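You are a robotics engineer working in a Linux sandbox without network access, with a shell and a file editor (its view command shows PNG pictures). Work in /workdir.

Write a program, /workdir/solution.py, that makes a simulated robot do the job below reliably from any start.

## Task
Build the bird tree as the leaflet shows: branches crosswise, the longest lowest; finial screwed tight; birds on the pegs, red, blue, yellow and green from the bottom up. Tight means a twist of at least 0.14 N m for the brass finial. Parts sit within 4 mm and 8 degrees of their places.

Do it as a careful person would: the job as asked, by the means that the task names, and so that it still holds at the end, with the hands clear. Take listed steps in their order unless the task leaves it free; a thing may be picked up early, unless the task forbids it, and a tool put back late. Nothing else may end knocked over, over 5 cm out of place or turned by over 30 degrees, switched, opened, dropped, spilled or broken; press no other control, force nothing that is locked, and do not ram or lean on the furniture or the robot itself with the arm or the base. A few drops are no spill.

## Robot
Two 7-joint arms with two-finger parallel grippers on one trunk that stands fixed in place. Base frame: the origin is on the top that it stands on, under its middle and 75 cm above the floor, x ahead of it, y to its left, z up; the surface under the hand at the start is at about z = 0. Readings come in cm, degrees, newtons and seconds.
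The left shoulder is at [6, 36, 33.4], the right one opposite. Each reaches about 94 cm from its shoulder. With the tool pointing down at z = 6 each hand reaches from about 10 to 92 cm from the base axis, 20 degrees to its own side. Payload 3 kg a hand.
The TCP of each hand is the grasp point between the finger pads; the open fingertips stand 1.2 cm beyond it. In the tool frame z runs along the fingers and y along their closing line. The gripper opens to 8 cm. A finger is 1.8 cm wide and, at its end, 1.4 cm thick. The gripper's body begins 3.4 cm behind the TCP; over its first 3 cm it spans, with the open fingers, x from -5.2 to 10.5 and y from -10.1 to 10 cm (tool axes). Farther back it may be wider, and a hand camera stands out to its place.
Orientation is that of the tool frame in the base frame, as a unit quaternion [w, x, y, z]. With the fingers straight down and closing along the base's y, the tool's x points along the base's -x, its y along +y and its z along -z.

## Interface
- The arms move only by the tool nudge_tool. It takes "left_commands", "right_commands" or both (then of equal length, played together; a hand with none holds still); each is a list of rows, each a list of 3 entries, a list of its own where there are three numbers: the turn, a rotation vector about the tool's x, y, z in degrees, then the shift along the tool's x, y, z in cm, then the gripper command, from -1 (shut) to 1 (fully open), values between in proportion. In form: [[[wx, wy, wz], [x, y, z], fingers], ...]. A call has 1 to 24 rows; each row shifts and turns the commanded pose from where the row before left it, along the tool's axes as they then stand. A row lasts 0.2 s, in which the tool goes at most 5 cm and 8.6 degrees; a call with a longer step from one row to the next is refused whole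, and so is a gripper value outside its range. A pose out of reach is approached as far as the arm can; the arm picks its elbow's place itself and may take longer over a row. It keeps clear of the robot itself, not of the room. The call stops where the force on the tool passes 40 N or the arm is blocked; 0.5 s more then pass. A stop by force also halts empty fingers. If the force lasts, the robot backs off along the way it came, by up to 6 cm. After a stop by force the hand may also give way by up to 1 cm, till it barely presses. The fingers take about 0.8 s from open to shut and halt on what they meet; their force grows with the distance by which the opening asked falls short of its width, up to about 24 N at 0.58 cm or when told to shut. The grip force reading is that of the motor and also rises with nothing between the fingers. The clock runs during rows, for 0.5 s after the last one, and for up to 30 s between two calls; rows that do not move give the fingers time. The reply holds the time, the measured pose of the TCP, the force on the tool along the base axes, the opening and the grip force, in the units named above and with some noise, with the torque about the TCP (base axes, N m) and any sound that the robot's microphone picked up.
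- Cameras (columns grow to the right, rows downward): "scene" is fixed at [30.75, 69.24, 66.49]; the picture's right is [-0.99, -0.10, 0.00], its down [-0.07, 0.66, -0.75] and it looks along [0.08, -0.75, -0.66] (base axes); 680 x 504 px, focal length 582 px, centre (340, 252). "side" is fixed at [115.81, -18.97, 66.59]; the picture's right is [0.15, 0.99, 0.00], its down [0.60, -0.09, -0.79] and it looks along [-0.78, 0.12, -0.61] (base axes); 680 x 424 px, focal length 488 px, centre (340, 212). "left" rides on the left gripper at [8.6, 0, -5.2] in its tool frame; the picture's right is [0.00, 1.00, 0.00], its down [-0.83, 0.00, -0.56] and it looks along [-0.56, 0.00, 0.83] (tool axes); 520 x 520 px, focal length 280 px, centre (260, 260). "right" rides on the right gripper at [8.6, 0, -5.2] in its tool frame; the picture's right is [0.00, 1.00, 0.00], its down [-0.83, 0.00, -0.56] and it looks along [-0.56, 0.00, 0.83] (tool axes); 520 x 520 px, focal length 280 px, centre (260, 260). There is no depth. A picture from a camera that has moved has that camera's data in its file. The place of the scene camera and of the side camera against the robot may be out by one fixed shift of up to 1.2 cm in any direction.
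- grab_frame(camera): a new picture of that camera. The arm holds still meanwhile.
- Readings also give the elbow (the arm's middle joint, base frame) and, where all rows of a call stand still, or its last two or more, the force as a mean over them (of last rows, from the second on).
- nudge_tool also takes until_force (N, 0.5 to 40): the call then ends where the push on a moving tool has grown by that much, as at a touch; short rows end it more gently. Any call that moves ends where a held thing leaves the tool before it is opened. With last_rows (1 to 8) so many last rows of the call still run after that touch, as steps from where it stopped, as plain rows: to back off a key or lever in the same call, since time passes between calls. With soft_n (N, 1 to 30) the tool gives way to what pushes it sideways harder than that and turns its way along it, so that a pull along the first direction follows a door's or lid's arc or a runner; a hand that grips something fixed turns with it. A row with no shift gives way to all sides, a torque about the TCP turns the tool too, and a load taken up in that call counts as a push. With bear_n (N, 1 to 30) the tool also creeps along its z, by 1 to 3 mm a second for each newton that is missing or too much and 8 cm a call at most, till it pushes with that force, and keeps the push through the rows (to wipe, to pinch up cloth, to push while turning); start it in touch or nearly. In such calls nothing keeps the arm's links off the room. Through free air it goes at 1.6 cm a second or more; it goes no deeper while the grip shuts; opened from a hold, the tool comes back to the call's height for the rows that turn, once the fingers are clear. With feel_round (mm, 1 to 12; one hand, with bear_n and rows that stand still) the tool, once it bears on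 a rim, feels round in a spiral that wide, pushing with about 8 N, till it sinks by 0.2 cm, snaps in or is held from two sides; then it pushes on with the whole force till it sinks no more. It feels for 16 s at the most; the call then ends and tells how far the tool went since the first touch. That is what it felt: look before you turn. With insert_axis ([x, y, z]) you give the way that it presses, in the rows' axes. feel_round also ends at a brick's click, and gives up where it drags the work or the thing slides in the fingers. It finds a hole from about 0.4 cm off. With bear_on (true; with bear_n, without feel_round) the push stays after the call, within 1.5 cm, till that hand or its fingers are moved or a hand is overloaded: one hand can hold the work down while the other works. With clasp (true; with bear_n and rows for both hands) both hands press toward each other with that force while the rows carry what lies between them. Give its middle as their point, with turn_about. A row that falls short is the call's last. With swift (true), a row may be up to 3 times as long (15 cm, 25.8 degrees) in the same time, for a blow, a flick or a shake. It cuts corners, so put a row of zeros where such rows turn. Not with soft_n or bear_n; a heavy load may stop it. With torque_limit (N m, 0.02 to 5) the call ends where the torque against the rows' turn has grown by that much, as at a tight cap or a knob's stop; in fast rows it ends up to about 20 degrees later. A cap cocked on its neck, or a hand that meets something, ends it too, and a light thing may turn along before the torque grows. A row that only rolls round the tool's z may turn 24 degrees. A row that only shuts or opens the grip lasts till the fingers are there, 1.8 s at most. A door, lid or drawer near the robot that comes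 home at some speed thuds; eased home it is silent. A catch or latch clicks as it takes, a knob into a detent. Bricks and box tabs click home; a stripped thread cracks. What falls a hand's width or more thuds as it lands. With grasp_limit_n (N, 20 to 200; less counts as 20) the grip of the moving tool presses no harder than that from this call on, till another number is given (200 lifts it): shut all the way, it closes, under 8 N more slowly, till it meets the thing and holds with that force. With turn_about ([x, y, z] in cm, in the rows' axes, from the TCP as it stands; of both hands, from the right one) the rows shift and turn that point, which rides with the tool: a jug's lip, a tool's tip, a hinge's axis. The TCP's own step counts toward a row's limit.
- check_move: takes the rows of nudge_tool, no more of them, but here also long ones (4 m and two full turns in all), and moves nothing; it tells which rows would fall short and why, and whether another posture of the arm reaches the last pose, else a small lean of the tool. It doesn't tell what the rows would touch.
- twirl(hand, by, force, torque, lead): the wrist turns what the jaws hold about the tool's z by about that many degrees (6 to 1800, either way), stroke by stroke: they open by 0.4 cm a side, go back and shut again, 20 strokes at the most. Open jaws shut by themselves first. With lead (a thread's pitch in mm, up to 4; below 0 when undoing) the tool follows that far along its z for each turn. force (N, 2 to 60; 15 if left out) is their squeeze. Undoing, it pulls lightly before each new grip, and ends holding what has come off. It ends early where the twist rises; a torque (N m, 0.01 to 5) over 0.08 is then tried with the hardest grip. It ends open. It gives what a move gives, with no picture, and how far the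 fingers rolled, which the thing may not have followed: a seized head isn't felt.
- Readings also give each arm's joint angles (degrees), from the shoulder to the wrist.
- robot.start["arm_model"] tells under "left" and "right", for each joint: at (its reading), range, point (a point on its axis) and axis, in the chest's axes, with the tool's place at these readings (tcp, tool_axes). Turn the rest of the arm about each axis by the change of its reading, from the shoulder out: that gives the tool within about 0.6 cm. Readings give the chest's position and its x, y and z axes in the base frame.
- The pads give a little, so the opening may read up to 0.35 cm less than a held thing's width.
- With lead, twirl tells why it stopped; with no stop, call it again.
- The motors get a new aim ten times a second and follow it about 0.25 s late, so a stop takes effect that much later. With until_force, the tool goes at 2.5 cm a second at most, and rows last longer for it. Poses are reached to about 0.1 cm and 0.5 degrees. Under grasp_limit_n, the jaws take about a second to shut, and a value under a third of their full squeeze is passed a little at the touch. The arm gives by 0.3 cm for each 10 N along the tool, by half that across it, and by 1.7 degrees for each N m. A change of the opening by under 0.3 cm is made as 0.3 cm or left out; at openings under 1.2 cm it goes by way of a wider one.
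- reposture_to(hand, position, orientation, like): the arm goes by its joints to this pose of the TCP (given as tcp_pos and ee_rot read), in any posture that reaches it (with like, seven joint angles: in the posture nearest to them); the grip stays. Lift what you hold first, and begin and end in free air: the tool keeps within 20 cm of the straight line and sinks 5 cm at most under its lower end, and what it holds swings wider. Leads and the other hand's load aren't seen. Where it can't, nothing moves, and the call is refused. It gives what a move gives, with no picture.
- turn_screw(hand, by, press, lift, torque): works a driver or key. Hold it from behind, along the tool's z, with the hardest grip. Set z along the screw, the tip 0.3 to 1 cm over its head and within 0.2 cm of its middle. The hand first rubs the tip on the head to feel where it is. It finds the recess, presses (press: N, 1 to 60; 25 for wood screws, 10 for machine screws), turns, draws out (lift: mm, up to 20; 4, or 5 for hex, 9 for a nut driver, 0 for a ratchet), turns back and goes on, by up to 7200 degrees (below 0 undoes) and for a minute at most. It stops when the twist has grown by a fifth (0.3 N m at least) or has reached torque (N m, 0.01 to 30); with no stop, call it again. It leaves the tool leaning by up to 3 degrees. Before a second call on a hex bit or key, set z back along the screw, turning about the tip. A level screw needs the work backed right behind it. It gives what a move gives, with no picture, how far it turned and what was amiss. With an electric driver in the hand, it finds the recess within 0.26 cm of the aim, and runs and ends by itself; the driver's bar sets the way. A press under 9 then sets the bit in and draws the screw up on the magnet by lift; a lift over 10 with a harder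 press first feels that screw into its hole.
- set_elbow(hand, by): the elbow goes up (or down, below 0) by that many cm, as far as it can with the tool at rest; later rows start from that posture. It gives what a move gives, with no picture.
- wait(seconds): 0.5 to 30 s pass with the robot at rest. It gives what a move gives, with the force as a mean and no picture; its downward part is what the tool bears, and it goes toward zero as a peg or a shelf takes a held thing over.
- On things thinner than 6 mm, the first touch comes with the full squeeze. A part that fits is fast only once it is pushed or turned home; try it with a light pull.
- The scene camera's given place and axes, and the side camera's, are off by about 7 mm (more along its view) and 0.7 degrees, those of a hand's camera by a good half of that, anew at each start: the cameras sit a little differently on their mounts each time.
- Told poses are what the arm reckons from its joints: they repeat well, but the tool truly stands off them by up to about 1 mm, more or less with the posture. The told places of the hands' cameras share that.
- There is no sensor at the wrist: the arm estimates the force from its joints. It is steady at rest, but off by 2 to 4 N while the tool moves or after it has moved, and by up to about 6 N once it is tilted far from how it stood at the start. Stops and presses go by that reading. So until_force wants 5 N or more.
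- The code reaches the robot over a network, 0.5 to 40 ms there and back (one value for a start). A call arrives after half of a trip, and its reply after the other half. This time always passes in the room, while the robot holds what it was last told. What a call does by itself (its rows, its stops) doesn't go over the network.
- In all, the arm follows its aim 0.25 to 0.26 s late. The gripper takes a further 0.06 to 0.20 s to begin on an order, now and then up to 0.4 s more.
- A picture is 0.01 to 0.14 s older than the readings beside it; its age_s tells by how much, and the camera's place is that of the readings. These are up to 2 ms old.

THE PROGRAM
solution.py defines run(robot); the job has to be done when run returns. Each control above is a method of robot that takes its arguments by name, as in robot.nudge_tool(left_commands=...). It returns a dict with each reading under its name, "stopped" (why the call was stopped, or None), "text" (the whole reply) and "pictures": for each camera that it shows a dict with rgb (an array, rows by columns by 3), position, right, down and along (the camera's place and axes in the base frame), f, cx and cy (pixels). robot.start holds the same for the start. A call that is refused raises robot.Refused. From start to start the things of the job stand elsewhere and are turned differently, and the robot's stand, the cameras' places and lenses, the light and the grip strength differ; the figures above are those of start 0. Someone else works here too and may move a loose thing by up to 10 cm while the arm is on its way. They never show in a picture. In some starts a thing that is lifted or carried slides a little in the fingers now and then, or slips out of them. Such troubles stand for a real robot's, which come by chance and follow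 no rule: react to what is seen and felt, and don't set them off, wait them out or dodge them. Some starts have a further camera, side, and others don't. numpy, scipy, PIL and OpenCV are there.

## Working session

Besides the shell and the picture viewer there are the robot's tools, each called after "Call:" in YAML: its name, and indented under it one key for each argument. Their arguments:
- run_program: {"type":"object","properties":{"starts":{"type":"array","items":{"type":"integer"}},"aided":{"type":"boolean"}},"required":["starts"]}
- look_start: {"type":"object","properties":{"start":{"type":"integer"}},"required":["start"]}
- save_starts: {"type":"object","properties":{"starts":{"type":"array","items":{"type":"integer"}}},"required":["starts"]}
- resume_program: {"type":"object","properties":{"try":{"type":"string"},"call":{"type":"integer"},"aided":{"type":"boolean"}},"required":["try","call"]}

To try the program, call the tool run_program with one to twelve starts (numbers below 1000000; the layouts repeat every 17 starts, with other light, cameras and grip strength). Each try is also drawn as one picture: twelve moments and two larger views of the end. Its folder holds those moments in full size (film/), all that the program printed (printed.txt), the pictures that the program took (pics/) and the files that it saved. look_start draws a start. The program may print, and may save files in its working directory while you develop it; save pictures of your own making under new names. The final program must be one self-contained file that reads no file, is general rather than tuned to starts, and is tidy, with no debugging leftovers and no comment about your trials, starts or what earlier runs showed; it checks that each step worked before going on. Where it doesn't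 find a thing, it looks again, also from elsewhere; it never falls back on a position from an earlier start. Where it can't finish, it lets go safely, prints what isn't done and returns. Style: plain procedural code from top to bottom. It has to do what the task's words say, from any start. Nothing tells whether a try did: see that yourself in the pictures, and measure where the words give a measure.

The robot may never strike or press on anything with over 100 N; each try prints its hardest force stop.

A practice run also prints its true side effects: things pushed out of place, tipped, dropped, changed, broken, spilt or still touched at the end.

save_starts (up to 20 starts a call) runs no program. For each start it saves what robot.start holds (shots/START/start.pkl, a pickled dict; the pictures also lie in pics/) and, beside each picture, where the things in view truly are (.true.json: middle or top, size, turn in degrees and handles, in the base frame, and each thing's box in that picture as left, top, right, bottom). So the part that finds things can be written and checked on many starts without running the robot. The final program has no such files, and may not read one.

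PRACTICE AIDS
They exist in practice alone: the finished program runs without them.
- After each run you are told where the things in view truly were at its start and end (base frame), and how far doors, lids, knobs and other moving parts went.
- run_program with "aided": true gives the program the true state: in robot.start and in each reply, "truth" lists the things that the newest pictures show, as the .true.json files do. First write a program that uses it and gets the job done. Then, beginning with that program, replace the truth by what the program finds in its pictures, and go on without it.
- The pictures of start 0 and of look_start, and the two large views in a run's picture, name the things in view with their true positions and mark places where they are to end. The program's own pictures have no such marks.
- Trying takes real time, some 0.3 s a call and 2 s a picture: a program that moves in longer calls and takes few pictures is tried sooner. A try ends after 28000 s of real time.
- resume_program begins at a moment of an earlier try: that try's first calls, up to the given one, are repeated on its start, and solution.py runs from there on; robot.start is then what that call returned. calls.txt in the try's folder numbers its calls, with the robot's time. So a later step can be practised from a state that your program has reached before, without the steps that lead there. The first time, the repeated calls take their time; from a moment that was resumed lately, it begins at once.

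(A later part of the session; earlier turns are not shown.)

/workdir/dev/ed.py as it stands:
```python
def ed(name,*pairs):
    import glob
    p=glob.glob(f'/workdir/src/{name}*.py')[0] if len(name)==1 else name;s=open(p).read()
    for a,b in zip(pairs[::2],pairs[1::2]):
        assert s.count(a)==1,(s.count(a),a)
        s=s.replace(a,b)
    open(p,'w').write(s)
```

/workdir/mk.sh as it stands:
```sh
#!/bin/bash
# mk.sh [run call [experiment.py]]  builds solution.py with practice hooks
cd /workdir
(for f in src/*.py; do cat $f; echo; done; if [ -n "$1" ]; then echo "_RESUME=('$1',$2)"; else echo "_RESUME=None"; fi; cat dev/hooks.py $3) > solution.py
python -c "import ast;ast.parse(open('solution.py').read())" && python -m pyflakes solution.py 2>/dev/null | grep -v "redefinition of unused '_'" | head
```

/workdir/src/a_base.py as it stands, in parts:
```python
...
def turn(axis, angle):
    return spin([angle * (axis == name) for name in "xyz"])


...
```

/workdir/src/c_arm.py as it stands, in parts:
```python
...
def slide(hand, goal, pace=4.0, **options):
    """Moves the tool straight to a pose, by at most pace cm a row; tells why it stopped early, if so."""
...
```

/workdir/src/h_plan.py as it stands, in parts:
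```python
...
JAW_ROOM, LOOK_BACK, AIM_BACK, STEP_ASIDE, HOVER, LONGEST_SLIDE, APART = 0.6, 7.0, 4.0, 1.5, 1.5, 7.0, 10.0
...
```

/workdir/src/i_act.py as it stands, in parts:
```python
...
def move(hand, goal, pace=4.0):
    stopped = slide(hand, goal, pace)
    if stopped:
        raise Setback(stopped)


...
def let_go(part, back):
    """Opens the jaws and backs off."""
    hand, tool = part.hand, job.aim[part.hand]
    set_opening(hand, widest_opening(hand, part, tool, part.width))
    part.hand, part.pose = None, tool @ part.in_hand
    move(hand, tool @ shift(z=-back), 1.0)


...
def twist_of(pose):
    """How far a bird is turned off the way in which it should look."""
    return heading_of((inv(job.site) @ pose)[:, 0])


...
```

```bash
cd /workdir/dev; cat > /tmp/e6.py <<'EOF'
from ed import ed
ed('i', '''        slide(hand, pose @ turn("z", -twist_of(pose)) @ grasp.held)
        let_go(bird, AIM_BACK)
''', '''        try:
            move(hand, pose @ turn("z", -twist_of(pose)) @ grasp.held)
        finally:
            let_go(bird, AIM_BACK)
''')
EOF
PYTHONPATH=. python /tmp/e6.py; cd ..; awk 'length>120{print FILENAME": "FNR}' src/*.py; ./mk.sh 044_start133 610
```

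```text
(no output)
```

Call:
resume_program:
  try: "044_start133"
  call: 610

```text
start 133: the program ran to its end; ended at 1232 s after 87 calls; force stops 0; side effects: none; picture: runs/047_start133/film.png
truly, at the start (base frame, cm): square tree stem middle [41.7, -44.0, 2.5], turned -102.0 degrees; wooden spacer middle [59.4, -3.7, 2.8], turned -9.0 degrees; perching bird middle [45.8, -0.9, 3.1], turned 85.0 degrees; perching bird middle [52.1, 7.3, 3.1], turned -45.0 degrees; perching bird middle [49.5, 21.6, 3.1], turned 121.0 degrees; wooden spacer middle [63.8, 7.3, 2.8], turned 98.0 degrees; long branch middle [52.3, -41.5, 2.2], turned 90.0 degrees; perching bird middle [70.2, -3.2, 1.9], turned -140.0 degrees; longest branch middle [47.0, -47.0, 2.2], turned 90.0 degrees; wooden spacer middle [63.4, 17.5, 2.8], turned -11.0 degrees; perching bird middle [70.8, 2.5, 1.9], turned -75.0 degrees; perching bird middle [56.4, 19.7, 3.1], turned -127.0 degrees; perching bird middle [33.0, 7.0, 1.6], turned -83.0 degrees; wooden spacer middle [62.8, 24.6, 2.8], turned 155.0 degrees; shortest branch middle [65.3, -30.7, 2.2], turned -59.0 degrees; perching bird middle [71.1, -13.7, 1.6], turned 97.0 degrees
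truly, at the end (base frame, cm): wooden spacer middle [52.5, -17.0, 5.6], turned -39.0 degrees; perching bird middle [52.4, -6.7, 10.0], turned 90.0 degrees; perching bird middle [51.9, -27.3, 10.0], turned 91.0 degrees; perching bird middle [43.3, -16.6, 14.2], turned 90.0 degrees; wooden spacer middle [52.5, -17.0, 18.1], turned 66.0 degrees; long branch middle [52.5, -17.0, 12.3], turned -3.0 degrees; perching bird middle [60.9, -17.4, 14.2], turned 89.0 degrees; longest branch middle [52.5, -17.0, 8.1], turned -91.0 degrees; wooden spacer middle [52.5, -17.0, 9.8], turned 44.0 degrees; perching bird middle [51.9, -23.3, 18.4], turned 90.0 degrees; perching bird middle [52.3, -10.6, 18.4], turned 90.0 degrees; perching bird middle [47.3, -17.0, 22.6], turned 91.0 degrees; wooden spacer middle [52.6, -17.0, 14.0], turned 99.0 degrees; shortest branch middle [52.5, -17.0, 20.7], turned -1.0 degrees; perching bird middle [56.8, -17.1, 22.6], turned 90.0 degrees; short branch middle [52.5, -17.0, 16.5], turned 88.0 degrees
The bird tree is built.
```

```bash
cd /workdir; grep -A8 STRAIGHTEN runs/047_start133/log.txt | cut -c1-150; ./mk.sh; rm -rf runs/0{16,19,20,23}_start*/{fits,ov}; df -h /workdir | tail -n 1
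```

```text
[654 1178s]   STRAIGHTEN first yellow bird 9.0
[664 1193s]   mate q0.56 d[ 0.   -0.03  0.  ] r[-0.33 -0.47  0.18] 
[664 1193s]   seated True tw9.4 q0.66 d[-0.   -0.05  0.14] r[ 0.38 -0.75  8.45] 
[666 1198s]   feel (-0.2 6.3 18.5 h-81 t-37 r-8) short 0.00 off [ 0.   -0.01  0.  ] F [0.3, 0.7, 4.7] w5.26
[678 1211s]   mate q0.58 d[-0.02  0.    0.05] r[-0.57  0.63 -0.5 ] 
[678 1211s]   seated True tw0.4 q0.72 d[ 0.03 -0.09  0.07] r[0.39 0.75 0.  ] 
[685 1217s]   mate q0.53 d[ 0.05 -0.04  0.05] r[ 0.77 -0.28 -0.13] 
[685 1217s]   seated True tw0.7 q0.72 d[-0.05  0.08  0.  ] r[ 0.2  -0.83  1.14] 
[690 1222s]   mate q0.58 d[-0.01 -0.01  0.08] r[-0.06  0.07 -0.66] 
/dev/vda        252G   21G   61G  25% /
```

Call:
run_program:
  starts: [123,124,134,135,136,137,138,139,140,141,142,143]

```text
start 123: the program ran to its end; ended at 1346 s after 900 calls; force stops 0; side effects: none; picture: runs/048_start123/film.png
truly, at the start (base frame, cm): square tree stem middle [41.7, -44.0, 2.5], turned -83.0 degrees; wooden spacer middle [69.2, -9.5, 1.6], turned -99.0 degrees; perching bird middle [50.2, -1.1, 3.1], turned 39.0 degrees; perching bird middle [51.6, 9.3, 3.1], turned 115.0 degrees; perching bird middle [39.8, 15.0, 3.1], turned 39.0 degrees; wooden spacer middle [64.4, 5.1, 2.8], turned 4.0 degrees; long branch middle [52.3, -41.5, 2.2], turned 90.0 degrees; perching bird middle [55.9, 3.4, 3.1], turned 133.0 degrees; longest branch middle [47.0, -47.0, 2.2], turned 90.0 degrees; wooden spacer middle [68.1, 11.3, 1.6], turned 130.0 degrees; perching bird middle [41.9, 0.6, 3.1], turned 133.0 degrees; perching bird middle [57.9, 21.1, 3.1], turned 81.0 degrees; perching bird middle [34.2, 10.9, 1.9], turned -139.0 degrees; wooden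 spacer middle [49.1, 22.6, 2.8], turned 157.0 degrees; shortest branch middle [68.7, -23.0, 1.0], turned -100.0 degrees; perching bird middle [60.7, -2.6, 3.1], turned -31.0 degrees
truly, at the end (base frame, cm): square tree stem middle [52.5, -17.0, 11.8], turned 89.0 degrees; wooden spacer middle [52.6, -17.0, 9.8], turned -41.0 degrees; perching bird middle [52.2, -6.7, 10.0], turned 89.0 degrees; perching bird middle [52.1, -27.3, 10.0], turned 90.0 degrees; perching bird middle [43.4, -16.9, 14.2], turned 91.0 degrees; wooden spacer middle [52.5, -16.9, 14.0], turned -13.0 degrees; long branch middle [52.5, -17.0, 12.3], turned -1.0 degrees; perching bird middle [60.9, -17.2, 14.2], turned 90.0 degrees; longest branch middle [52.5, -17.0, 8.1], turned -91.0 degrees; wooden spacer middle [52.5, -17.0, 5.6], turned 72.0 degrees; perching bird middle [52.0, -23.4, 18.4], turned 90.0 degrees; perching bird middle [52.3, -10.6, 18.4], turned 90.0 degrees; perching bird middle [56.8, -17.0, 22.6], turned 91.0 degrees; wooden spacer middle [52.5, -16.9, 18.1], turned 88.0 degrees; shortest branch middle [52.5, -16.9, 20.7], turned -1.0 degrees; perching bird middle [47.3, -16.9, 22.6], turned 93.0 degrees
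spacer 1: it is not where it was
finial: stopped in row 4 (right hand): the held thing left the tool; the commanded pose is now the measured one
second green bird: it lies otherwise than it did
The bird tree is built.

start 124: the program ran to its end; ended at 1366 s after 936 calls; force stops 0; side effects: none; picture: runs/048_start124/film.png
truly, at the start (base frame, cm): square tree stem middle [41.7, -44.0, 2.5], turned -85.0 degrees; wooden spacer middle [67.5, -10.3, 1.6], turned 63.0 degrees; perching bird middle [43.0, 0.0, 3.1], turned -120.0 degrees; perching bird middle [37.1, 9.3, 1.9], turned -167.0 degrees; perching bird middle [49.1, 15.2, 3.1], turned -79.0 degrees; wooden spacer middle [65.2, 5.4, 2.8], turned 87.0 degrees; long branch middle [52.3, -41.5, 2.2], turned 90.0 degrees; perching bird middle [69.4, -0.7, 1.9], turned 116.0 degrees; longest branch middle [47.0, -47.0, 2.2], turned 90.0 degrees; wooden spacer middle [37.6, 18.1, 1.6], turned 111.0 degrees; perching bird middle [63.1, -1.9, 3.1], turned 158.0 degrees; perching bird middle [48.6, 25.9, 3.1], turned -47.0 degrees; perching bird middle [51.0, 9.8, 3.1], turned -84.0 degrees; wooden spacer middle [68.9, 12.4, 1.4], turned 94.0 degrees; shortest branch middle [69.0, -43.0, 1.0], turned 75.0 degrees; perching bird middle [57.2, 2.7, 3.1], turned 73.0 degrees
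truly, at the end (base frame, cm): square tree stem middle [52.5, -17.0, 11.8], turned -91.0 degrees; wooden spacer middle [52.6, -17.0, 18.1], turned 124.0 degrees; perching bird middle [52.3, -6.7, 10.0], turned 91.0 degrees; perching bird middle [51.8, -27.3, 10.0], turned 89.0 degrees; perching bird middle [43.3, -16.8, 14.2], turned 89.0 degrees; wooden spacer middle [52.5, -17.0, 14.0], turned 84.0 degrees; long branch middle [52.5, -17.0, 12.3], turned -2.0 degrees; perching bird middle [60.9, -17.2, 14.2], turned 89.0 degrees; longest branch middle [52.5, -17.0, 8.1], turned -91.0 degrees; wooden spacer middle [52.5, -17.0, 9.8], turned -70.0 degrees; perching bird middle [52.0, -23.4, 18.4], turned 90.0 degrees; perching bird middle [52.2, -10.5, 18.4], turned 91.0 degrees; perching bird middle [56.9, -17.0, 22.6], turned 90.0 degrees; wooden spacer middle [52.5, -17.0, 5.6], turned 156.0 degrees; shortest branch middle [52.5, -16.9, 20.7], turned -1.0 degrees; perching bird middle [47.3, -16.9, 22.6], turned 89.0 degrees
spacer 2: it is not where it was
finial: stopped in row 3 (right hand): the held thing left the tool; the commanded pose is now the measured one
The bird tree is built.

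start 134: the program ran to its end; ended at 1063 s after 606 calls; force stops 1, the hardest at 68 N; side effects: none; picture: runs/048_start134/film.png
truly, at the start (base frame, cm): square tree stem middle [41.7, -44.0, 2.5], turned -95.0 degrees; wooden spacer middle [65.6, -1.9, 2.8], turned -38.0 degrees; perching bird middle [67.7, -9.5, 1.9], turned -170.0 degrees; perching bird middle [33.2, 7.5, 1.9], turned -106.0 degrees; perching bird middle [58.9, 11.4, 3.1], turned 39.0 degrees; wooden spacer middle [41.9, 2.7, 2.8], turned -133.0 degrees; long branch middle [52.3, -41.5, 2.2], turned 90.0 degrees; perching bird middle [65.6, 8.0, 3.1], turned 172.0 degrees; longest branch middle [47.0, -47.0, 2.2], turned 90.0 degrees; wooden spacer middle [35.9, 12.6, 1.4], turned 92.0 degrees; perching bird middle [47.3, 3.1, 3.1], turned -177.0 degrees; perching bird middle [49.5, 23.5, 3.1], turned -137.0 degrees; perching bird middle [46.9, 9.8, 3.1], turned 51.0 degrees; wooden spacer middle [65.0, 18.9, 2.8], turned 89.0 degrees; shortest branch middle [68.0, -27.4, 1.5], turned -100.0 degrees; perching bird middle [61.8, -10.7, 3.1], turned 153.0 degrees
truly, at the end (base frame, cm): square tree stem middle [52.6, -16.7, 12.4], turned -83.0 degrees; wooden spacer middle [53.2, -16.3, 18.7], turned -41.0 degrees; perching bird middle [67.7, -9.5, 1.9], turned -170.0 degrees; perching bird middle [33.2, 7.5, 1.9], turned -106.0 degrees; perching bird middle [58.9, 11.4, 3.1], turned 39.0 degrees; wooden spacer middle [52.5, -16.8, 10.4], turned -107.0 degrees; long branch middle [52.7, -16.7, 12.9], turned -174.0 degrees; perching bird middle [65.6, 8.0, 3.1], turned 171.0 degrees; longest branch middle [52.3, -17.0, 8.7], turned -82.0 degrees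; wooden spacer middle [52.1, -17.2, 6.2], turned 31.0 degrees; perching bird middle [47.3, 3.1, 3.1], turned -177.0 degrees; perching bird middle [49.5, 23.5, 3.1], turned -137.0 degrees; perching bird middle [46.9, 9.8, 3.1], turned 51.0 degrees; wooden spacer middle [52.8, -16.5, 14.5], turned 55.0 degrees; shortest branch middle [53.3, -16.1, 21.2], turned 6.0 degrees; perching bird middle [61.8, -10.7, 3.1], turned 153.0 degrees
12 cm branch: it lies otherwise than it did
finial: stopped (right hand): the held thing left the tool; the commanded pose is now the measured one
finial: it slipped out of the fingers
Giving up: the finial was not found.
Not done: finial, first red bird, second red bird, first blue bird, second blue bird, first yellow bird, second yellow bird, first green bird, second green bird.

start 135: the program ran to its end; ended at 1361 s after 874 calls; force stops 0; side effects: none; picture: runs/048_start135/film.png
truly, at the start (base frame, cm): square tree stem middle [41.7, -44.0, 2.5], turned -82.0 degrees; wooden spacer middle [40.1, -1.7, 2.8], turned -174.0 degrees; perching bird middle [70.4, -13.2, 1.4], turned 63.0 degrees; perching bird middle [33.4, 13.5, 1.9], turned 133.0 degrees; perching bird middle [67.6, 13.5, 1.9], turned 159.0 degrees; wooden spacer middle [62.5, 3.8, 2.8], turned -179.0 degrees; long branch middle [52.3, -41.5, 2.2], turned 90.0 degrees; perching bird middle [58.4, -1.6, 3.1], turned -95.0 degrees; longest branch middle [47.0, -47.0, 2.2], turned 90.0 degrees; wooden spacer middle [59.0, 23.8, 2.8], turned -23.0 degrees; perching bird middle [67.7, 0.2, 1.9], turned 41.0 degrees; perching bird middle [70.1, 24.8, 1.7], turned 91.0 degrees; perching bird middle [35.2, 8.1, 1.9], turned -65.0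 degrees; wooden spacer middle [48.9, 20.2, 2.8], turned 85.0 degrees; shortest branch middle [70.2, -44.0, 1.0], turned 74.0 degrees; perching bird middle [56.6, 3.2, 3.1], turned 172.0 degrees
truly, at the end (base frame, cm): square tree stem middle [52.5, -17.0, 11.8], turned -91.0 degrees; wooden spacer middle [52.5, -16.9, 18.1], turned -177.0 degrees; perching bird middle [52.2, -6.6, 10.0], turned 90.0 degrees; perching bird middle [51.9, -27.3, 10.0], turned 91.0 degrees; perching bird middle [43.3, -16.8, 14.2], turned 91.0 degrees; wooden spacer middle [52.5, -17.0, 9.8], turned 168.0 degrees; long branch middle [52.5, -17.0, 12.3], turned 179.0 degrees; perching bird middle [60.8, -17.2, 14.2], turned 88.0 degrees; longest branch middle [52.5, -17.0, 8.1], turned -91.0 degrees; wooden spacer middle [52.5, -17.0, 14.0], turned -117.0 degrees; perching bird middle [52.0, -23.3, 18.4], turned 90.0 degrees; perching bird middle [52.2, -10.6, 18.4], turned 90.0 degrees; perching bird middle [47.3, -16.9, 22.6], turned 91.0 degrees; wooden spacer middle [52.5, -16.9, 5.6], turned -3.0 degrees; shortest branch middle [52.5, -16.9, 20.7], turned -1.0 degrees; perching bird middle [56.9, -17.0, 22.6], turned 89.0 degrees
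first blue bird: the jaws closed to 0.1 cm instead of 2.8 cm
first blue bird: it lies otherwise than it did
first yellow bird: stopped in row 3 (left hand): the held thing left the tool; the commanded pose is now the measured one
The bird tree is built.

start 136: the program ran to its end; ended at 1688 s after 1097 calls; force stops 0; side effects: none; picture: runs/048_start136/film.png
truly, at the start (base frame, cm): square tree stem middle [53.5, -29.9, 2.5], turned -32.0 degrees; wooden spacer middle [48.6, 14.7, 1.4], turned -45.0 degrees; perching bird middle [26.1, 0.2, 3.1], turned 110.0 degrees; perching bird middle [22.8, 14.8, 3.1], turned 160.0 degrees; perching bird middle [9.6, 15.9, 3.1], turned 112.0 degrees; wooden spacer middle [33.2, 20.4, 2.8], turned -52.0 degrees; long branch middle [59.3, -20.7, 2.2], turned 135.0 degrees; perching bird middle [24.4, 5.9, 3.1], turned 134.0 degrees; longest branch middle [59.4, -28.3, 2.2], turned 135.0 degrees; wooden spacer middle [18.2, 25.0, 2.8], turned 161.0 degrees; perching bird middle [33.9, 12.1, 3.1], turned 51.0 degrees; perching bird middle [5.7, 11.4, 1.9], turned -58.0 degrees; perching bird middle [17.0, 9.3, 3.1], turned 124.0 degrees; wooden spacer middle [25.4, 31.3, 2.8], turned 140.0 degrees; shortest branch middle [58.2, 2.7, 1.0], turned 128.0 degrees; perching bird middle [31.8, 6.1, 3.1], turned 74.0 degrees
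truly, at the end (base frame, cm): square tree stem middle [42.1, -3.2, 11.8], turned 135.0 degrees; wooden spacer middle [42.1, -3.1, 5.6], turned -156.0 degrees; perching bird middle [48.9, -10.9, 10.0], turned 134.0 degrees; perching bird middle [34.8, 4.0, 10.0], turned 134.0 degrees; perching bird middle [35.6, -9.6, 14.2], turned 135.0 degrees; wooden spacer middle [42.2, -3.2, 18.1], turned -93.0 degrees; long branch middle [42.1, -3.1, 12.3], turned -135.0 degrees; perching bird middle [48.1, 2.7, 14.2], turned 134.0 degrees; longest branch middle [42.1, -3.2, 8.1], turned 133.0 degrees; wooden spacer middle [42.1, -3.2, 9.8], turned 109.0 degrees; perching bird middle [37.4, 1.0, 18.4], turned 136.0 degrees; perching bird middle [46.4, -8.1, 18.4], turned 135.0 degrees; perching bird middle [45.3, -0.1, 22.6], turned 135.0 degrees; wooden spacer middle [42.2, -3.2, 14.0], turned -176.0 degrees; shortest branch middle [42.2, -3.2, 20.7], turned -135.0 degrees; perching bird middle [38.6, -6.8, 22.6], turned 136.0 degrees
first red bird: it would not go on
first yellow bird: the hand met something on its way
first yellow bird: the hand met something on its way
first yellow bird: there is no room to take it
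first yellow bird: the hand met something on its way
first yellow bird: the hand met something on its way
first yellow bird: there is no room to take it
first yellow bird: the hand met something on its way
first yellow bird: the hand met something on its way
first yellow bird: there is no room to take it
first yellow bird: the hand met something on its way
first yellow bird: it lies otherwise than it did
first yellow bird: there is no room to take it
first yellow bird: the hand met something on its way
The bird tree is built.

start 137: the program ran to its end; ended at 1284 s after 853 calls; force stops 0; side effects: none; picture: runs/048_start137/film.png
truly, at the start (base frame, cm): square tree stem middle [41.7, -44.0, 2.5], turned -103.0 degrees; wooden spacer middle [68.6, 2.6, 1.4], turned -96.0 degrees; perching bird middle [43.0, -0.5, 3.1], turned -18.0 degrees; perching bird middle [49.2, 9.9, 3.1], turned 157.0 degrees; perching bird middle [58.6, 17.4, 3.1], turned 49.0 degrees; wooden spacer middle [58.4, 1.5, 2.8], turned -32.0 degrees; long branch middle [52.3, -41.5, 2.2], turned 90.0 degrees; perching bird middle [65.8, -1.8, 3.1], turned -89.0 degrees; longest branch middle [47.0, -47.0, 2.2], turned 90.0 degrees; wooden spacer middle [69.7, 18.1, 1.4], turned 90.0 degrees; perching bird middle [57.8, 7.7, 3.1], turned -150.0 degrees; perching bird middle [47.6, 24.8, 3.1], turned 45.0 degrees; perching bird middle [35.7, 20.1, 1.9], turned -60.0 degrees; wooden spacer middle [52.7, 19.2, 2.8], turned 35.0 degrees; shortest branch middle [63.6, -34.7, 2.2], turned 90.0 degrees; perching bird middle [69.3, -7.6, 1.9], turned -180.0 degrees
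truly, at the end (base frame, cm): square tree stem middle [52.5, -17.0, 11.8], turned -91.0 degrees; wooden spacer middle [52.5, -17.1, 5.6], turned 88.0 degrees; perching bird middle [51.9, -27.2, 10.0], turned 90.0 degrees; perching bird middle [52.3, -6.7, 10.0], turned 90.0 degrees; perching bird middle [60.9, -17.2, 14.2], turned 91.0 degrees; wooden spacer middle [52.5, -17.0, 18.1], turned -61.0 degrees; long branch middle [52.5, -17.0, 12.3], turned -2.0 degrees; perching bird middle [43.2, -16.7, 14.2], turned 90.0 degrees; longest branch middle [52.5, -17.0, 8.1], turned -91.0 degrees; wooden spacer middle [52.5, -16.9, 9.8], turned 82.0 degrees; perching bird middle [52.2, -10.7, 18.4], turned 89.0 degrees; perching bird middle [51.9, -23.5, 18.4], turned 91.0 degrees; perching bird middle [47.4, -16.9, 22.6], turned 90.0 degrees; wooden spacer middle [52.5, -17.0, 14.0], turned 1.0 degrees; shortest branch middle [52.5, -17.0, 20.7], turned 179.0 degrees; perching bird middle [56.9, -17.1, 22.6], turned 89.0 degrees
first blue bird: it would not go on
The bird tree is built.

start 138: the program ran to its end; ended at 1412 s after 914 calls; force stops 0; side effects: none; picture: runs/048_start138/film.png
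truly, at the start (base frame, cm): square tree stem middle [41.7, -44.0, 2.5], turned -87.0 degrees; wooden spacer middle [59.5, -1.9, 2.8], turned -103.0 degrees; perching bird middle [34.2, 4.4, 1.1], turned 93.0 degrees; perching bird middle [51.6, 9.3, 3.1], turned 115.0 degrees; perching bird middle [70.6, 15.2, 1.1], turned -107.0 degrees; wooden spacer middle [64.6, 6.0, 2.8], turned -10.0 degrees; long branch middle [52.3, -41.5, 2.2], turned 90.0 degrees; perching bird middle [48.6, 2.2, 3.1], turned -8.0 degrees; longest branch middle [47.0, -47.0, 2.2], turned 90.0 degrees; wooden spacer middle [39.8, 21.9, 2.8], turned -14.0 degrees; perching bird middle [69.4, -3.7, 1.9], turned -17.0 degrees; perching bird middle [50.1, 19.2, 3.1], turned 134.0 degrees; perching bird middle [37.6, 8.1, 1.9], turned -165.0 degrees; wooden spacer middle [44.1, 11.7, 2.8], turned 26.0 degrees; shortest branch middle [67.8, -40.4, 1.9], turned -169.0 degrees; perching bird middle [61.9, -11.6, 3.1], turned -107.0 degrees
truly, at the end (base frame, cm): square tree stem middle [52.5, -16.9, 11.8], turned -91.0 degrees; wooden spacer middle [52.5, -17.0, 5.6], turned -61.0 degrees; perching bird middle [52.4, -6.7, 10.0], turned 90.0 degrees; perching bird middle [51.8, -27.3, 10.0], turned 90.0 degrees; perching bird middle [61.0, -17.3, 14.2], turned 90.0 degrees; wooden spacer middle [52.6, -16.9, 14.0], turned -71.0 degrees; long branch middle [52.6, -17.0, 12.3], turned -2.0 degrees; perching bird middle [43.4, -16.6, 14.2], turned 90.0 degrees; longest branch middle [52.5, -17.0, 8.1], turned -92.0 degrees; wooden spacer middle [52.5, -16.9, 18.1], turned -48.0 degrees; perching bird middle [51.9, -23.3, 18.4], turned 90.0 degrees; perching bird middle [52.3, -10.6,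 18.4], turned 90.0 degrees; perching bird middle [56.9, -17.1, 22.6], turned 91.0 degrees; wooden spacer middle [52.5, -17.0, 9.8], turned -66.0 degrees; shortest branch middle [52.6, -16.9, 20.7], turned 179.0 degrees; perching bird middle [47.4, -16.8, 22.6], turned 90.0 degrees
first red bird: it lies otherwise than it did
first red bird: it lies otherwise than it did
The bird tree is built.

start 139: the program ran to its end; ended at 1384 s after 910 calls; force stops 0; side effects: none; picture: runs/048_start139/film.png
truly, at the start (base frame, cm): square tree stem middle [41.7, -44.0, 2.5], turned -102.0 degrees; wooden spacer middle [58.6, -2.9, 2.8], turned -91.0 degrees; perching bird middle [70.0, 4.1, 1.9], turned -9.0 degrees; perching bird middle [51.6, 9.3, 3.1], turned 115.0 degrees; perching bird middle [43.9, 24.7, 3.1], turned -55.0 degrees; wooden spacer middle [65.5, -13.0, 2.8], turned -151.0 degrees; long branch middle [52.3, -41.5, 2.2], turned 90.0 degrees; perching bird middle [69.2, -5.6, 1.9], turned -74.0 degrees; longest branch middle [47.0, -47.0, 2.2], turned 90.0 degrees; wooden spacer middle [55.2, 23.7, 2.8], turned -8.0 degrees; perching bird middle [59.3, 4.9, 3.1], turned -147.0 degrees; perching bird middle [57.3, 17.3, 3.1], turned 31.0 degrees; perching bird middle [35.0, 6.0, 1.1], turned 126.0 degrees; wooden spacer middle [37.1, 18.2, 2.1], turned -146.0 degrees; shortest branch middle [65.6, -20.2, 2.2], turned -25.0 degrees; perching bird middle [68.7, 9.2, 1.9], turned 101.0 degrees
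truly, at the end (base frame, cm): square tree stem middle [52.5, -17.0, 11.8], turned 89.0 degrees; wooden spacer middle [52.5, -17.0, 9.8], turned -68.0 degrees; perching bird middle [51.8, -27.2, 10.0], turned 90.0 degrees; perching bird middle [52.3, -6.6, 10.0], turned 91.0 degrees; perching bird middle [60.8, -17.3, 14.2], turned 89.0 degrees; wooden spacer middle [52.4, -17.0, 14.0], turned 173.0 degrees; long branch middle [52.4, -17.0, 12.3], turned 178.0 degrees; perching bird middle [43.2, -16.6, 14.2], turned 90.0 degrees; longest branch middle [52.5, -17.0, 8.1], turned -91.0 degrees; wooden spacer middle [52.4, -16.9, 18.1], turned -99.0 degrees; perching bird middle [51.9, -23.3, 18.4], turned 90.0 degrees; perching bird middle [52.2, -10.6, 18.4], turned 89.0 degrees; perching bird middle [47.3, -16.9, 22.6], turned 92.0 degrees; wooden spacer middle [52.5, -17.0, 5.6], turned -45.0 degrees; shortest branch middle [52.4, -16.9, 20.7], turned -1.0 degrees; perching bird middle [56.9, -17.0, 22.6], turned 90.0 degrees
spacer 3: stopped in row 3 (right hand): the held thing left the tool; the commanded pose is now the measured one
first red bird: it cannot go on as it is held
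second red bird: it cannot go on as it is held
second red bird: it would not go on
The bird tree is built.

start 140: the program ran to its end; ended at 1309 s after 871 calls; force stops 0; side effects: none; picture: runs/048_start140/film.png
truly, at the start (base frame, cm): square tree stem middle [41.7, -44.0, 2.5], turned -83.0 degrees; wooden spacer middle [69.2, -9.5, 1.6], turned -99.0 degrees; perching bird middle [50.2, -1.1, 3.1], turned 39.0 degrees; perching bird middle [51.6, 9.3, 3.1], turned 115.0 degrees; perching bird middle [39.8, 15.0, 3.1], turned 39.0 degrees; wooden spacer middle [64.4, 5.1, 2.8], turned 4.0 degrees; long branch middle [52.3, -41.5, 2.2], turned 90.0 degrees; perching bird middle [55.9, 3.4, 3.1], turned 133.0 degrees; longest branch middle [47.0, -47.0, 2.2], turned 90.0 degrees; wooden spacer middle [68.1, 11.3, 1.6], turned 130.0 degrees; perching bird middle [41.9, 0.6, 3.1], turned 133.0 degrees; perching bird middle [57.9, 21.1, 3.1], turned 81.0 degrees; perching bird middle [34.2, 10.9, 1.9], turned -139.0 degrees; wooden spacer middle [49.1, 22.6, 2.8], turned 157.0 degrees; shortest branch middle [68.7, -23.0, 1.0], turned -100.0 degrees; perching bird middle [60.7, -2.6, 3.1], turned -31.0 degrees
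truly, at the end (base frame, cm): square tree stem middle [52.5, -17.0, 11.8], turned 89.0 degrees; wooden spacer middle [52.5, -17.1, 14.0], turned -42.0 degrees; perching bird middle [52.2, -6.8, 10.0], turned 90.0 degrees; perching bird middle [52.0, -27.3, 10.0], turned 90.0 degrees; perching bird middle [43.3, -16.8, 14.2], turned 90.0 degrees; wooden spacer middle [52.6, -17.0, 18.1], turned -4.0 degrees; long branch middle [52.5, -17.0, 12.3], turned 179.0 degrees; perching bird middle [60.8, -17.1, 14.2], turned 91.0 degrees; longest branch middle [52.5, -17.0, 8.1], turned -91.0 degrees; wooden spacer middle [52.5, -17.0, 9.8], turned 72.0 degrees; perching bird middle [52.1, -23.5, 18.4], turned 90.0 degrees; perching bird middle [52.1, -10.7, 18.4], turned 90.0 degrees; perching bird middle [47.3, -17.1, 22.6], turned 91.0 degrees; wooden spacer middle [52.5, -17.1, 5.6], turned 50.0 degrees; shortest branch middle [52.6, -17.1, 20.7], turned -1.0 degrees; perching bird middle [56.9, -17.1, 22.6], turned 91.0 degrees
second yellow bird: it would not go on
The bird tree is built.

start 141: the program ran to its end; ended at 1398 s after 851 calls; force stops 0; side effects: none; picture: runs/048_start141/film.png
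truly, at the start (base frame, cm): square tree stem middle [41.7, -44.0, 2.5], turned -85.0 degrees; wooden spacer middle [67.5, -10.3, 1.6], turned 63.0 degrees; perching bird middle [43.0, 0.0, 3.1], turned -120.0 degrees; perching bird middle [37.1, 9.3, 1.9], turned -167.0 degrees; perching bird middle [49.1, 15.2, 3.1], turned -79.0 degrees; wooden spacer middle [65.2, 5.4, 2.8], turned 87.0 degrees; long branch middle [52.3, -41.5, 2.2], turned 90.0 degrees; perching bird middle [69.4, -0.7, 1.9], turned 116.0 degrees; longest branch middle [47.0, -47.0, 2.2], turned 90.0 degrees; wooden spacer middle [37.6, 18.1, 1.6], turned 111.0 degrees; perching bird middle [63.1, -1.9, 3.1], turned 158.0 degrees; perching bird middle [48.6, 25.9, 3.1], turned -47.0 degrees; perching bird middle [51.0, 9.8, 3.1], turned -84.0 degrees; wooden spacer middle [68.9, 12.4, 1.4], turned 94.0 degrees; shortest branch middle [69.0, -43.0, 1.0], turned 75.0 degrees; perching bird middle [57.2, 2.7, 3.1], turned 73.0 degrees
truly, at the end (base frame, cm): square tree stem middle [52.5, -17.0, 11.8], turned 90.0 degrees; wooden spacer middle [52.5, -17.0, 18.1], turned 132.0 degrees; perching bird middle [51.9, -27.4, 10.0], turned 90.0 degrees; perching bird middle [52.2, -6.7, 10.0], turned 90.0 degrees; perching bird middle [43.2, -16.9, 14.2], turned 91.0 degrees; wooden spacer middle [52.5, -17.0, 14.0], turned 86.0 degrees; long branch middle [52.5, -17.0, 12.3], turned -1.0 degrees; perching bird middle [60.8, -17.1, 14.2], turned 90.0 degrees; longest branch middle [52.5, -17.0, 8.1], turned -91.0 degrees; wooden spacer middle [52.5, -17.0, 9.8], turned 110.0 degrees; perching bird middle [52.0, -23.5, 18.4], turned 90.0 degrees; perching bird middle [52.1, -10.6, 18.4],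 turned 90.0 degrees; perching bird middle [47.4, -17.0, 22.6], turned 91.0 degrees; wooden spacer middle [52.5, -17.0, 5.6], turned 152.0 degrees; shortest branch middle [52.5, -17.0, 20.7], turned 0.0 degrees; perching bird middle [57.0, -17.1, 22.6], turned 90.0 degrees
second blue bird: it cannot go on as it is held
The bird tree is built.

start 142: the program ran to its end; ended at 1376 s after 883 calls; force stops 0; side effects: none; picture: runs/048_start142/film.png
truly, at the start (base frame, cm): square tree stem middle [41.7, -44.0, 2.5], turned -79.0 degrees; wooden spacer middle [68.5, -0.6, 1.6], turned 52.0 degrees; perching bird middle [61.3, -3.9, 3.1], turned 3.0 degrees; perching bird middle [51.6, 9.3, 3.1], turned 115.0 degrees; perching bird middle [40.5, 24.7, 3.1], turned -91.0 degrees; wooden spacer middle [58.4, 6.8, 2.8], turned -101.0 degrees; long branch middle [52.3, -41.5, 2.2], turned 90.0 degrees; perching bird middle [51.6, 2.9, 3.1], turned 103.0 degrees; longest branch middle [47.0, -47.0, 2.2], turned 90.0 degrees; wooden spacer middle [44.9, 19.1, 2.8], turned -84.0 degrees; perching bird middle [42.3, 4.7, 3.1], turned 69.0 degrees; perching bird middle [46.1, 12.5, 3.1], turned -161.0 degrees; perching bird middle [36.1, 10.3, 1.9], turned -178.0 degrees; wooden spacer middle [51.1, 22.0, 2.8], turned -3.0 degrees; shortest branch middle [65.2, -40.7, 2.2], turned -80.0 degrees; perching bird middle [69.7, -10.6, 1.6], turned 111.0 degrees
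truly, at the end (base frame, cm): square tree stem middle [52.6, -17.0, 11.8], turned 89.0 degrees; wooden spacer middle [52.6, -17.0, 14.0], turned 110.0 degrees; perching bird middle [52.2, -6.7, 10.0], turned 91.0 degrees; perching bird middle [52.0, -27.3, 10.0], turned 91.0 degrees; perching bird middle [43.3, -16.7, 14.2], turned 91.0 degrees; wooden spacer middle [52.6, -17.0, 18.1], turned -74.0 degrees; long branch middle [52.5, -17.0, 12.3], turned -2.0 degrees; perching bird middle [60.9, -17.3, 14.2], turned 89.0 degrees; longest branch middle [52.5, -17.0, 8.1], turned -90.0 degrees; wooden spacer middle [52.6, -17.0, 9.8], turned -51.0 degrees; perching bird middle [52.4, -10.7, 18.4], turned 89.0 degrees; perching bird middle [52.0, -23.5, 18.4], turned 90.0 degrees; perching bird middle [57.0, -17.2, 22.6], turned 90.0 degrees; wooden spacer middle [52.5, -16.9, 5.6], turned 46.0 degrees; shortest branch middle [52.6, -17.0, 20.7], turned -1.0 degrees; perching bird middle [47.4, -17.0, 22.6], turned 91.0 degrees
first blue bird: it would not go on
first green bird: it lies otherwise than it did
The bird tree is built.

start 143: the program ran to its end; ended at 1488 s after 957 calls; force stops 0; side effects: none; picture: runs/048_start143/film.png
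truly, at the start (base frame, cm): square tree stem middle [41.7, -44.0, 2.5], turned -95.0 degrees; wooden spacer middle [60.4, 4.8, 2.8], turned 113.0 degrees; perching bird middle [69.4, 7.0, 1.9], turned -51.0 degrees; perching bird middle [49.6, 9.0, 3.1], turned -99.0 degrees; perching bird middle [64.3, 23.3, 3.1], turned 165.0 degrees; wooden spacer middle [69.3, -10.0, 1.6], turned 86.0 degrees; long branch middle [52.3, -41.5, 2.2], turned 90.0 degrees; perching bird middle [60.6, -0.6, 3.1], turned -130.0 degrees; longest branch middle [47.0, -47.0, 2.2], turned 90.0 degrees; wooden spacer middle [55.1, 21.9, 2.8], turned -160.0 degrees; perching bird middle [36.7, 4.5, 1.9], turned 168.0 degrees; perching bird middle [57.4, 11.6, 3.1], turned 61.0 degrees; perching bird middle [34.0, 8.1, 1.7], turned -64.0 degrees; wooden spacer middle [44.3, 23.1, 2.8], turned 105.0 degrees; shortest branch middle [68.5, -37.9, 1.6], turned -64.0 degrees; perching bird middle [51.8, -3.1, 3.1], turned 29.0 degrees
truly, at the end (base frame, cm): square tree stem middle [52.4, -17.0, 11.8], turned -90.0 degrees; wooden spacer middle [52.5, -16.9, 9.8], turned 137.0 degrees; perching bird middle [52.3, -6.6, 10.0], turned 92.0 degrees; perching bird middle [51.9, -27.3, 10.0], turned 90.0 degrees; perching bird middle [60.8, -16.9, 14.2], turned 92.0 degrees; wooden spacer middle [52.4, -16.9, 18.1], turned 143.0 degrees; long branch middle [52.4, -17.0, 12.3], turned 0.0 degrees; perching bird middle [43.2, -17.0, 14.2], turned 90.0 degrees; longest branch middle [52.5, -17.0, 8.1], turned -91.0 degrees; wooden spacer middle [52.5, -17.1, 5.6], turned 43.0 degrees; perching bird middle [52.0, -23.3, 18.4], turned 90.0 degrees; perching bird middle [51.9, -10.4, 18.4],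 turned 90.0 degrees; perching bird middle [56.7, -16.9, 22.6], turned 91.0 degrees; wooden spacer middle [52.4, -16.9, 14.0], turned 83.0 degrees; shortest branch middle [52.4, -16.9, 20.7], turned 0.0 degrees; perching bird middle [47.2, -16.9, 22.6], turned 90.0 degrees
first yellow bird: it would not go on
first green bird: it is out of the left arm's reach
first green bird: it is out of the left arm's reach
The bird tree is built.
```

```bash
cd /workdir; awk '/=== finial/,0' runs/048_start134/log.txt | cut -c1-220; grep -hE "leant|STRAIGHTEN" runs/048_start*/log.txt | cut -c1-200; grep -c REFUSED runs/048_start*/log.txt | tr '\n' ' '
```

```text
[426 605s] === finial [ 1.   21.07  1.2 ] lean 0 real 1153
[426 605s]   grasp right w2.4 g0.4 (1.0 21.1 2.9 h-120 t0 r0) [2s]
[434 615s]   refit finial q0.83/0.83 moved [-0.09 -0.    0.  ] rot 0 
[434 615s]   grasp right w2.4 g0.4 (0.9 21.1 2.9 h-120 t0 r0) [1s]
[436 620s]   feel (0.9 21.1 2.9 h-120 t0 r0) short 0.00 off [ 0.04 -0.01  0.04] F [0.9, -0.8, 1.6] w4.18
[439 622s]   in hand q0.83 w2.42 d[ 0.04 -0.01  0.05] r[ 0.25 -0.01  0.06] 
[439 622s]   mount
[439 622s]   seat (0.1 0.4 22.8 h-105 t-1 r0) drop 0.0
[440 622s]    ! reposture_to stopped (right hand): the held thing left the tool; the commanded pose is now the measured one 
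[440 625s]   SETBACK finial: stopped (right hand): the held thing left the tool; the commanded pose is now the measured one
[441 626s]   search
[458 651s]   find [('finial', '[ 3.37 19.83  1.2 ] ')] [0.69, 0.69] [1s]
[458 651s]   search done None 
[458 651s]   grasp right w2.4 g0.4 (3.4 19.8 2.9 h-75 t0 r0) [2s]
[463 658s]   refit finial q0.82/0.82 moved [ 0.01 -0.03  0.  ] rot 0 
[463 658s]   grasp right w2.4 g0.4 (3.4 19.8 2.9 h-75 t0 r0) [1s]
[465 664s]   feel (3.4 19.8 2.9 h-75 t0 r0) short 0.00 off [-0.04 -0.   -0.04] F [0.4, 0.4, 3.0] w4.3
[468 666s]   in hand q0.85 w2.39 d[ 0.06 -0.02  0.1 ] r[-0.7  -0.26 -0.15] 
[468 666s]   mount
[468 666s]   seat (0.1 0.4 22.8 h-106 t-1 r-1) drop 0.0
[474 673s]   in hand q0.85 w2.39 d[-0.01  0.    0.02] r[-0.02  0.1   0.09] 
[474 673s]   mate q0.58 d[-0.08 -0.15  0.03] r[ 0.3  -0.39  0.54] 
[474 673s]   seat (-0.0 0.3 22.8 h-105 t-1 r-1) drop 0.0
[478 679s]   feel (-0.0 0.3 23.2 h-105 t-1 r-1) short 0.00 off [ 0.04 -0.01  0.14] F [-0.4, -1.1, 3.4] w2.39
[479 679s]   in hand q0.67 w2.39 d[ 0.01 -0.    0.01] r[-0.44  0.63  0.34] 
[480 679s]    ! nudge_tool stopped in row 3 (right hand): the force on the tool changed by as much as was asked; the commanded pose now l 
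[480 681s]   feel (-0.0 0.3 22.8 h-105 t-1 r-1) short 0.55 off [0.11 0.02 0.54] F [-0.2, -0.5, 3.5] w2.39
[480 681s]   screw_tight
[481 681s]    twirl 720 None 23.38 [52.63, -16.63, 23.22] 3.78
[481 681s]    ! twirl  ['fingers rolled: 720.0']
[482 731s]    twirl 720 None 23.22 [52.54, -16.68, 23.18] 3.78
[482 731s]    ! twirl  ['fingers rolled: 720.0']
[483 782s]    twirl 720 None 23.18 [52.53, -16.73, 23.23] 3.76
[483 782s]    ! twirl  ['fingers rolled: 720.0']
[484 833s]    twirl 720 the grip shut on nothing 23.23 [52.41, -16.74, 25.11] 0.0
[484 833s]    ! twirl the grip shut on nothing ['fingers rolled: 287.0', 'stopped: the grip shut on nothing']
[486 870s]   feel (0.1 0.3 23.0 h-105 t-1 r-1) short 0.00 off [ 0.01  0.03 -0.  ] F [-2.3, -1.3, 2.7] w3.59
[487 870s]    twirl 720 the grip shut on nothing 22.98 [52.44, -16.9, 25.12] 0.0
[487 870s]    ! twirl the grip shut on nothing ['fingers rolled: 453.0', 'stopped: the grip shut on nothing']
[488 926s]   SETBACK finial: it slipped out of the fingers
[488 926s]   search
[504 942s]   find [('finial', 'no')] [0.67, 0.0, 0.0, 0.0] [1s]
[533 976s]    ! reposture_to stopped (right hand): the force on the tool passed its limit at 68 N (the readings are from after the stop); t 
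[542 986s]   find [('finial', 'no')] [0.2, 0.0, 0.0, 0.0] [2s]
[603 1056s]   find [('finial', 'no')] [0.24, 0.0, 0.0, 0.0] [1s]
[603 1056s]   SETBACK Giving up: the finial was not found.
[606 1063s]   SETBACK Not done: finial, first red bird, second red bird, first blue bird, second blue bird, first yellow bird, second yellow bird, first green bird, second green bird.
[606 1063s] END real 2679 cpu 128 MB 421 ['finial', 'first red bird', 'second red bird', 'first blue bird', 'second blue bird', 'first yellow bird', 'second yellow bird', 'first green bird', 'second green bird']
runs/048_start123/log.txt:0 runs/048_start124/log.txt:0 runs/048_start134/log.txt:0 runs/048_start135/log.txt:0 runs/048_start136/log.txt:0 runs/048_start137/log.txt:0 runs/048_start138/log.txt:0 runs/048_start139/log.txt:0 runs/048_start140/log.txt:0 runs/048_start141/log.txt:0 runs/048_start142/log.txt:0 runs/048_start143/log.txt:0 
```

View /workdir/runs/048_start134/film.png

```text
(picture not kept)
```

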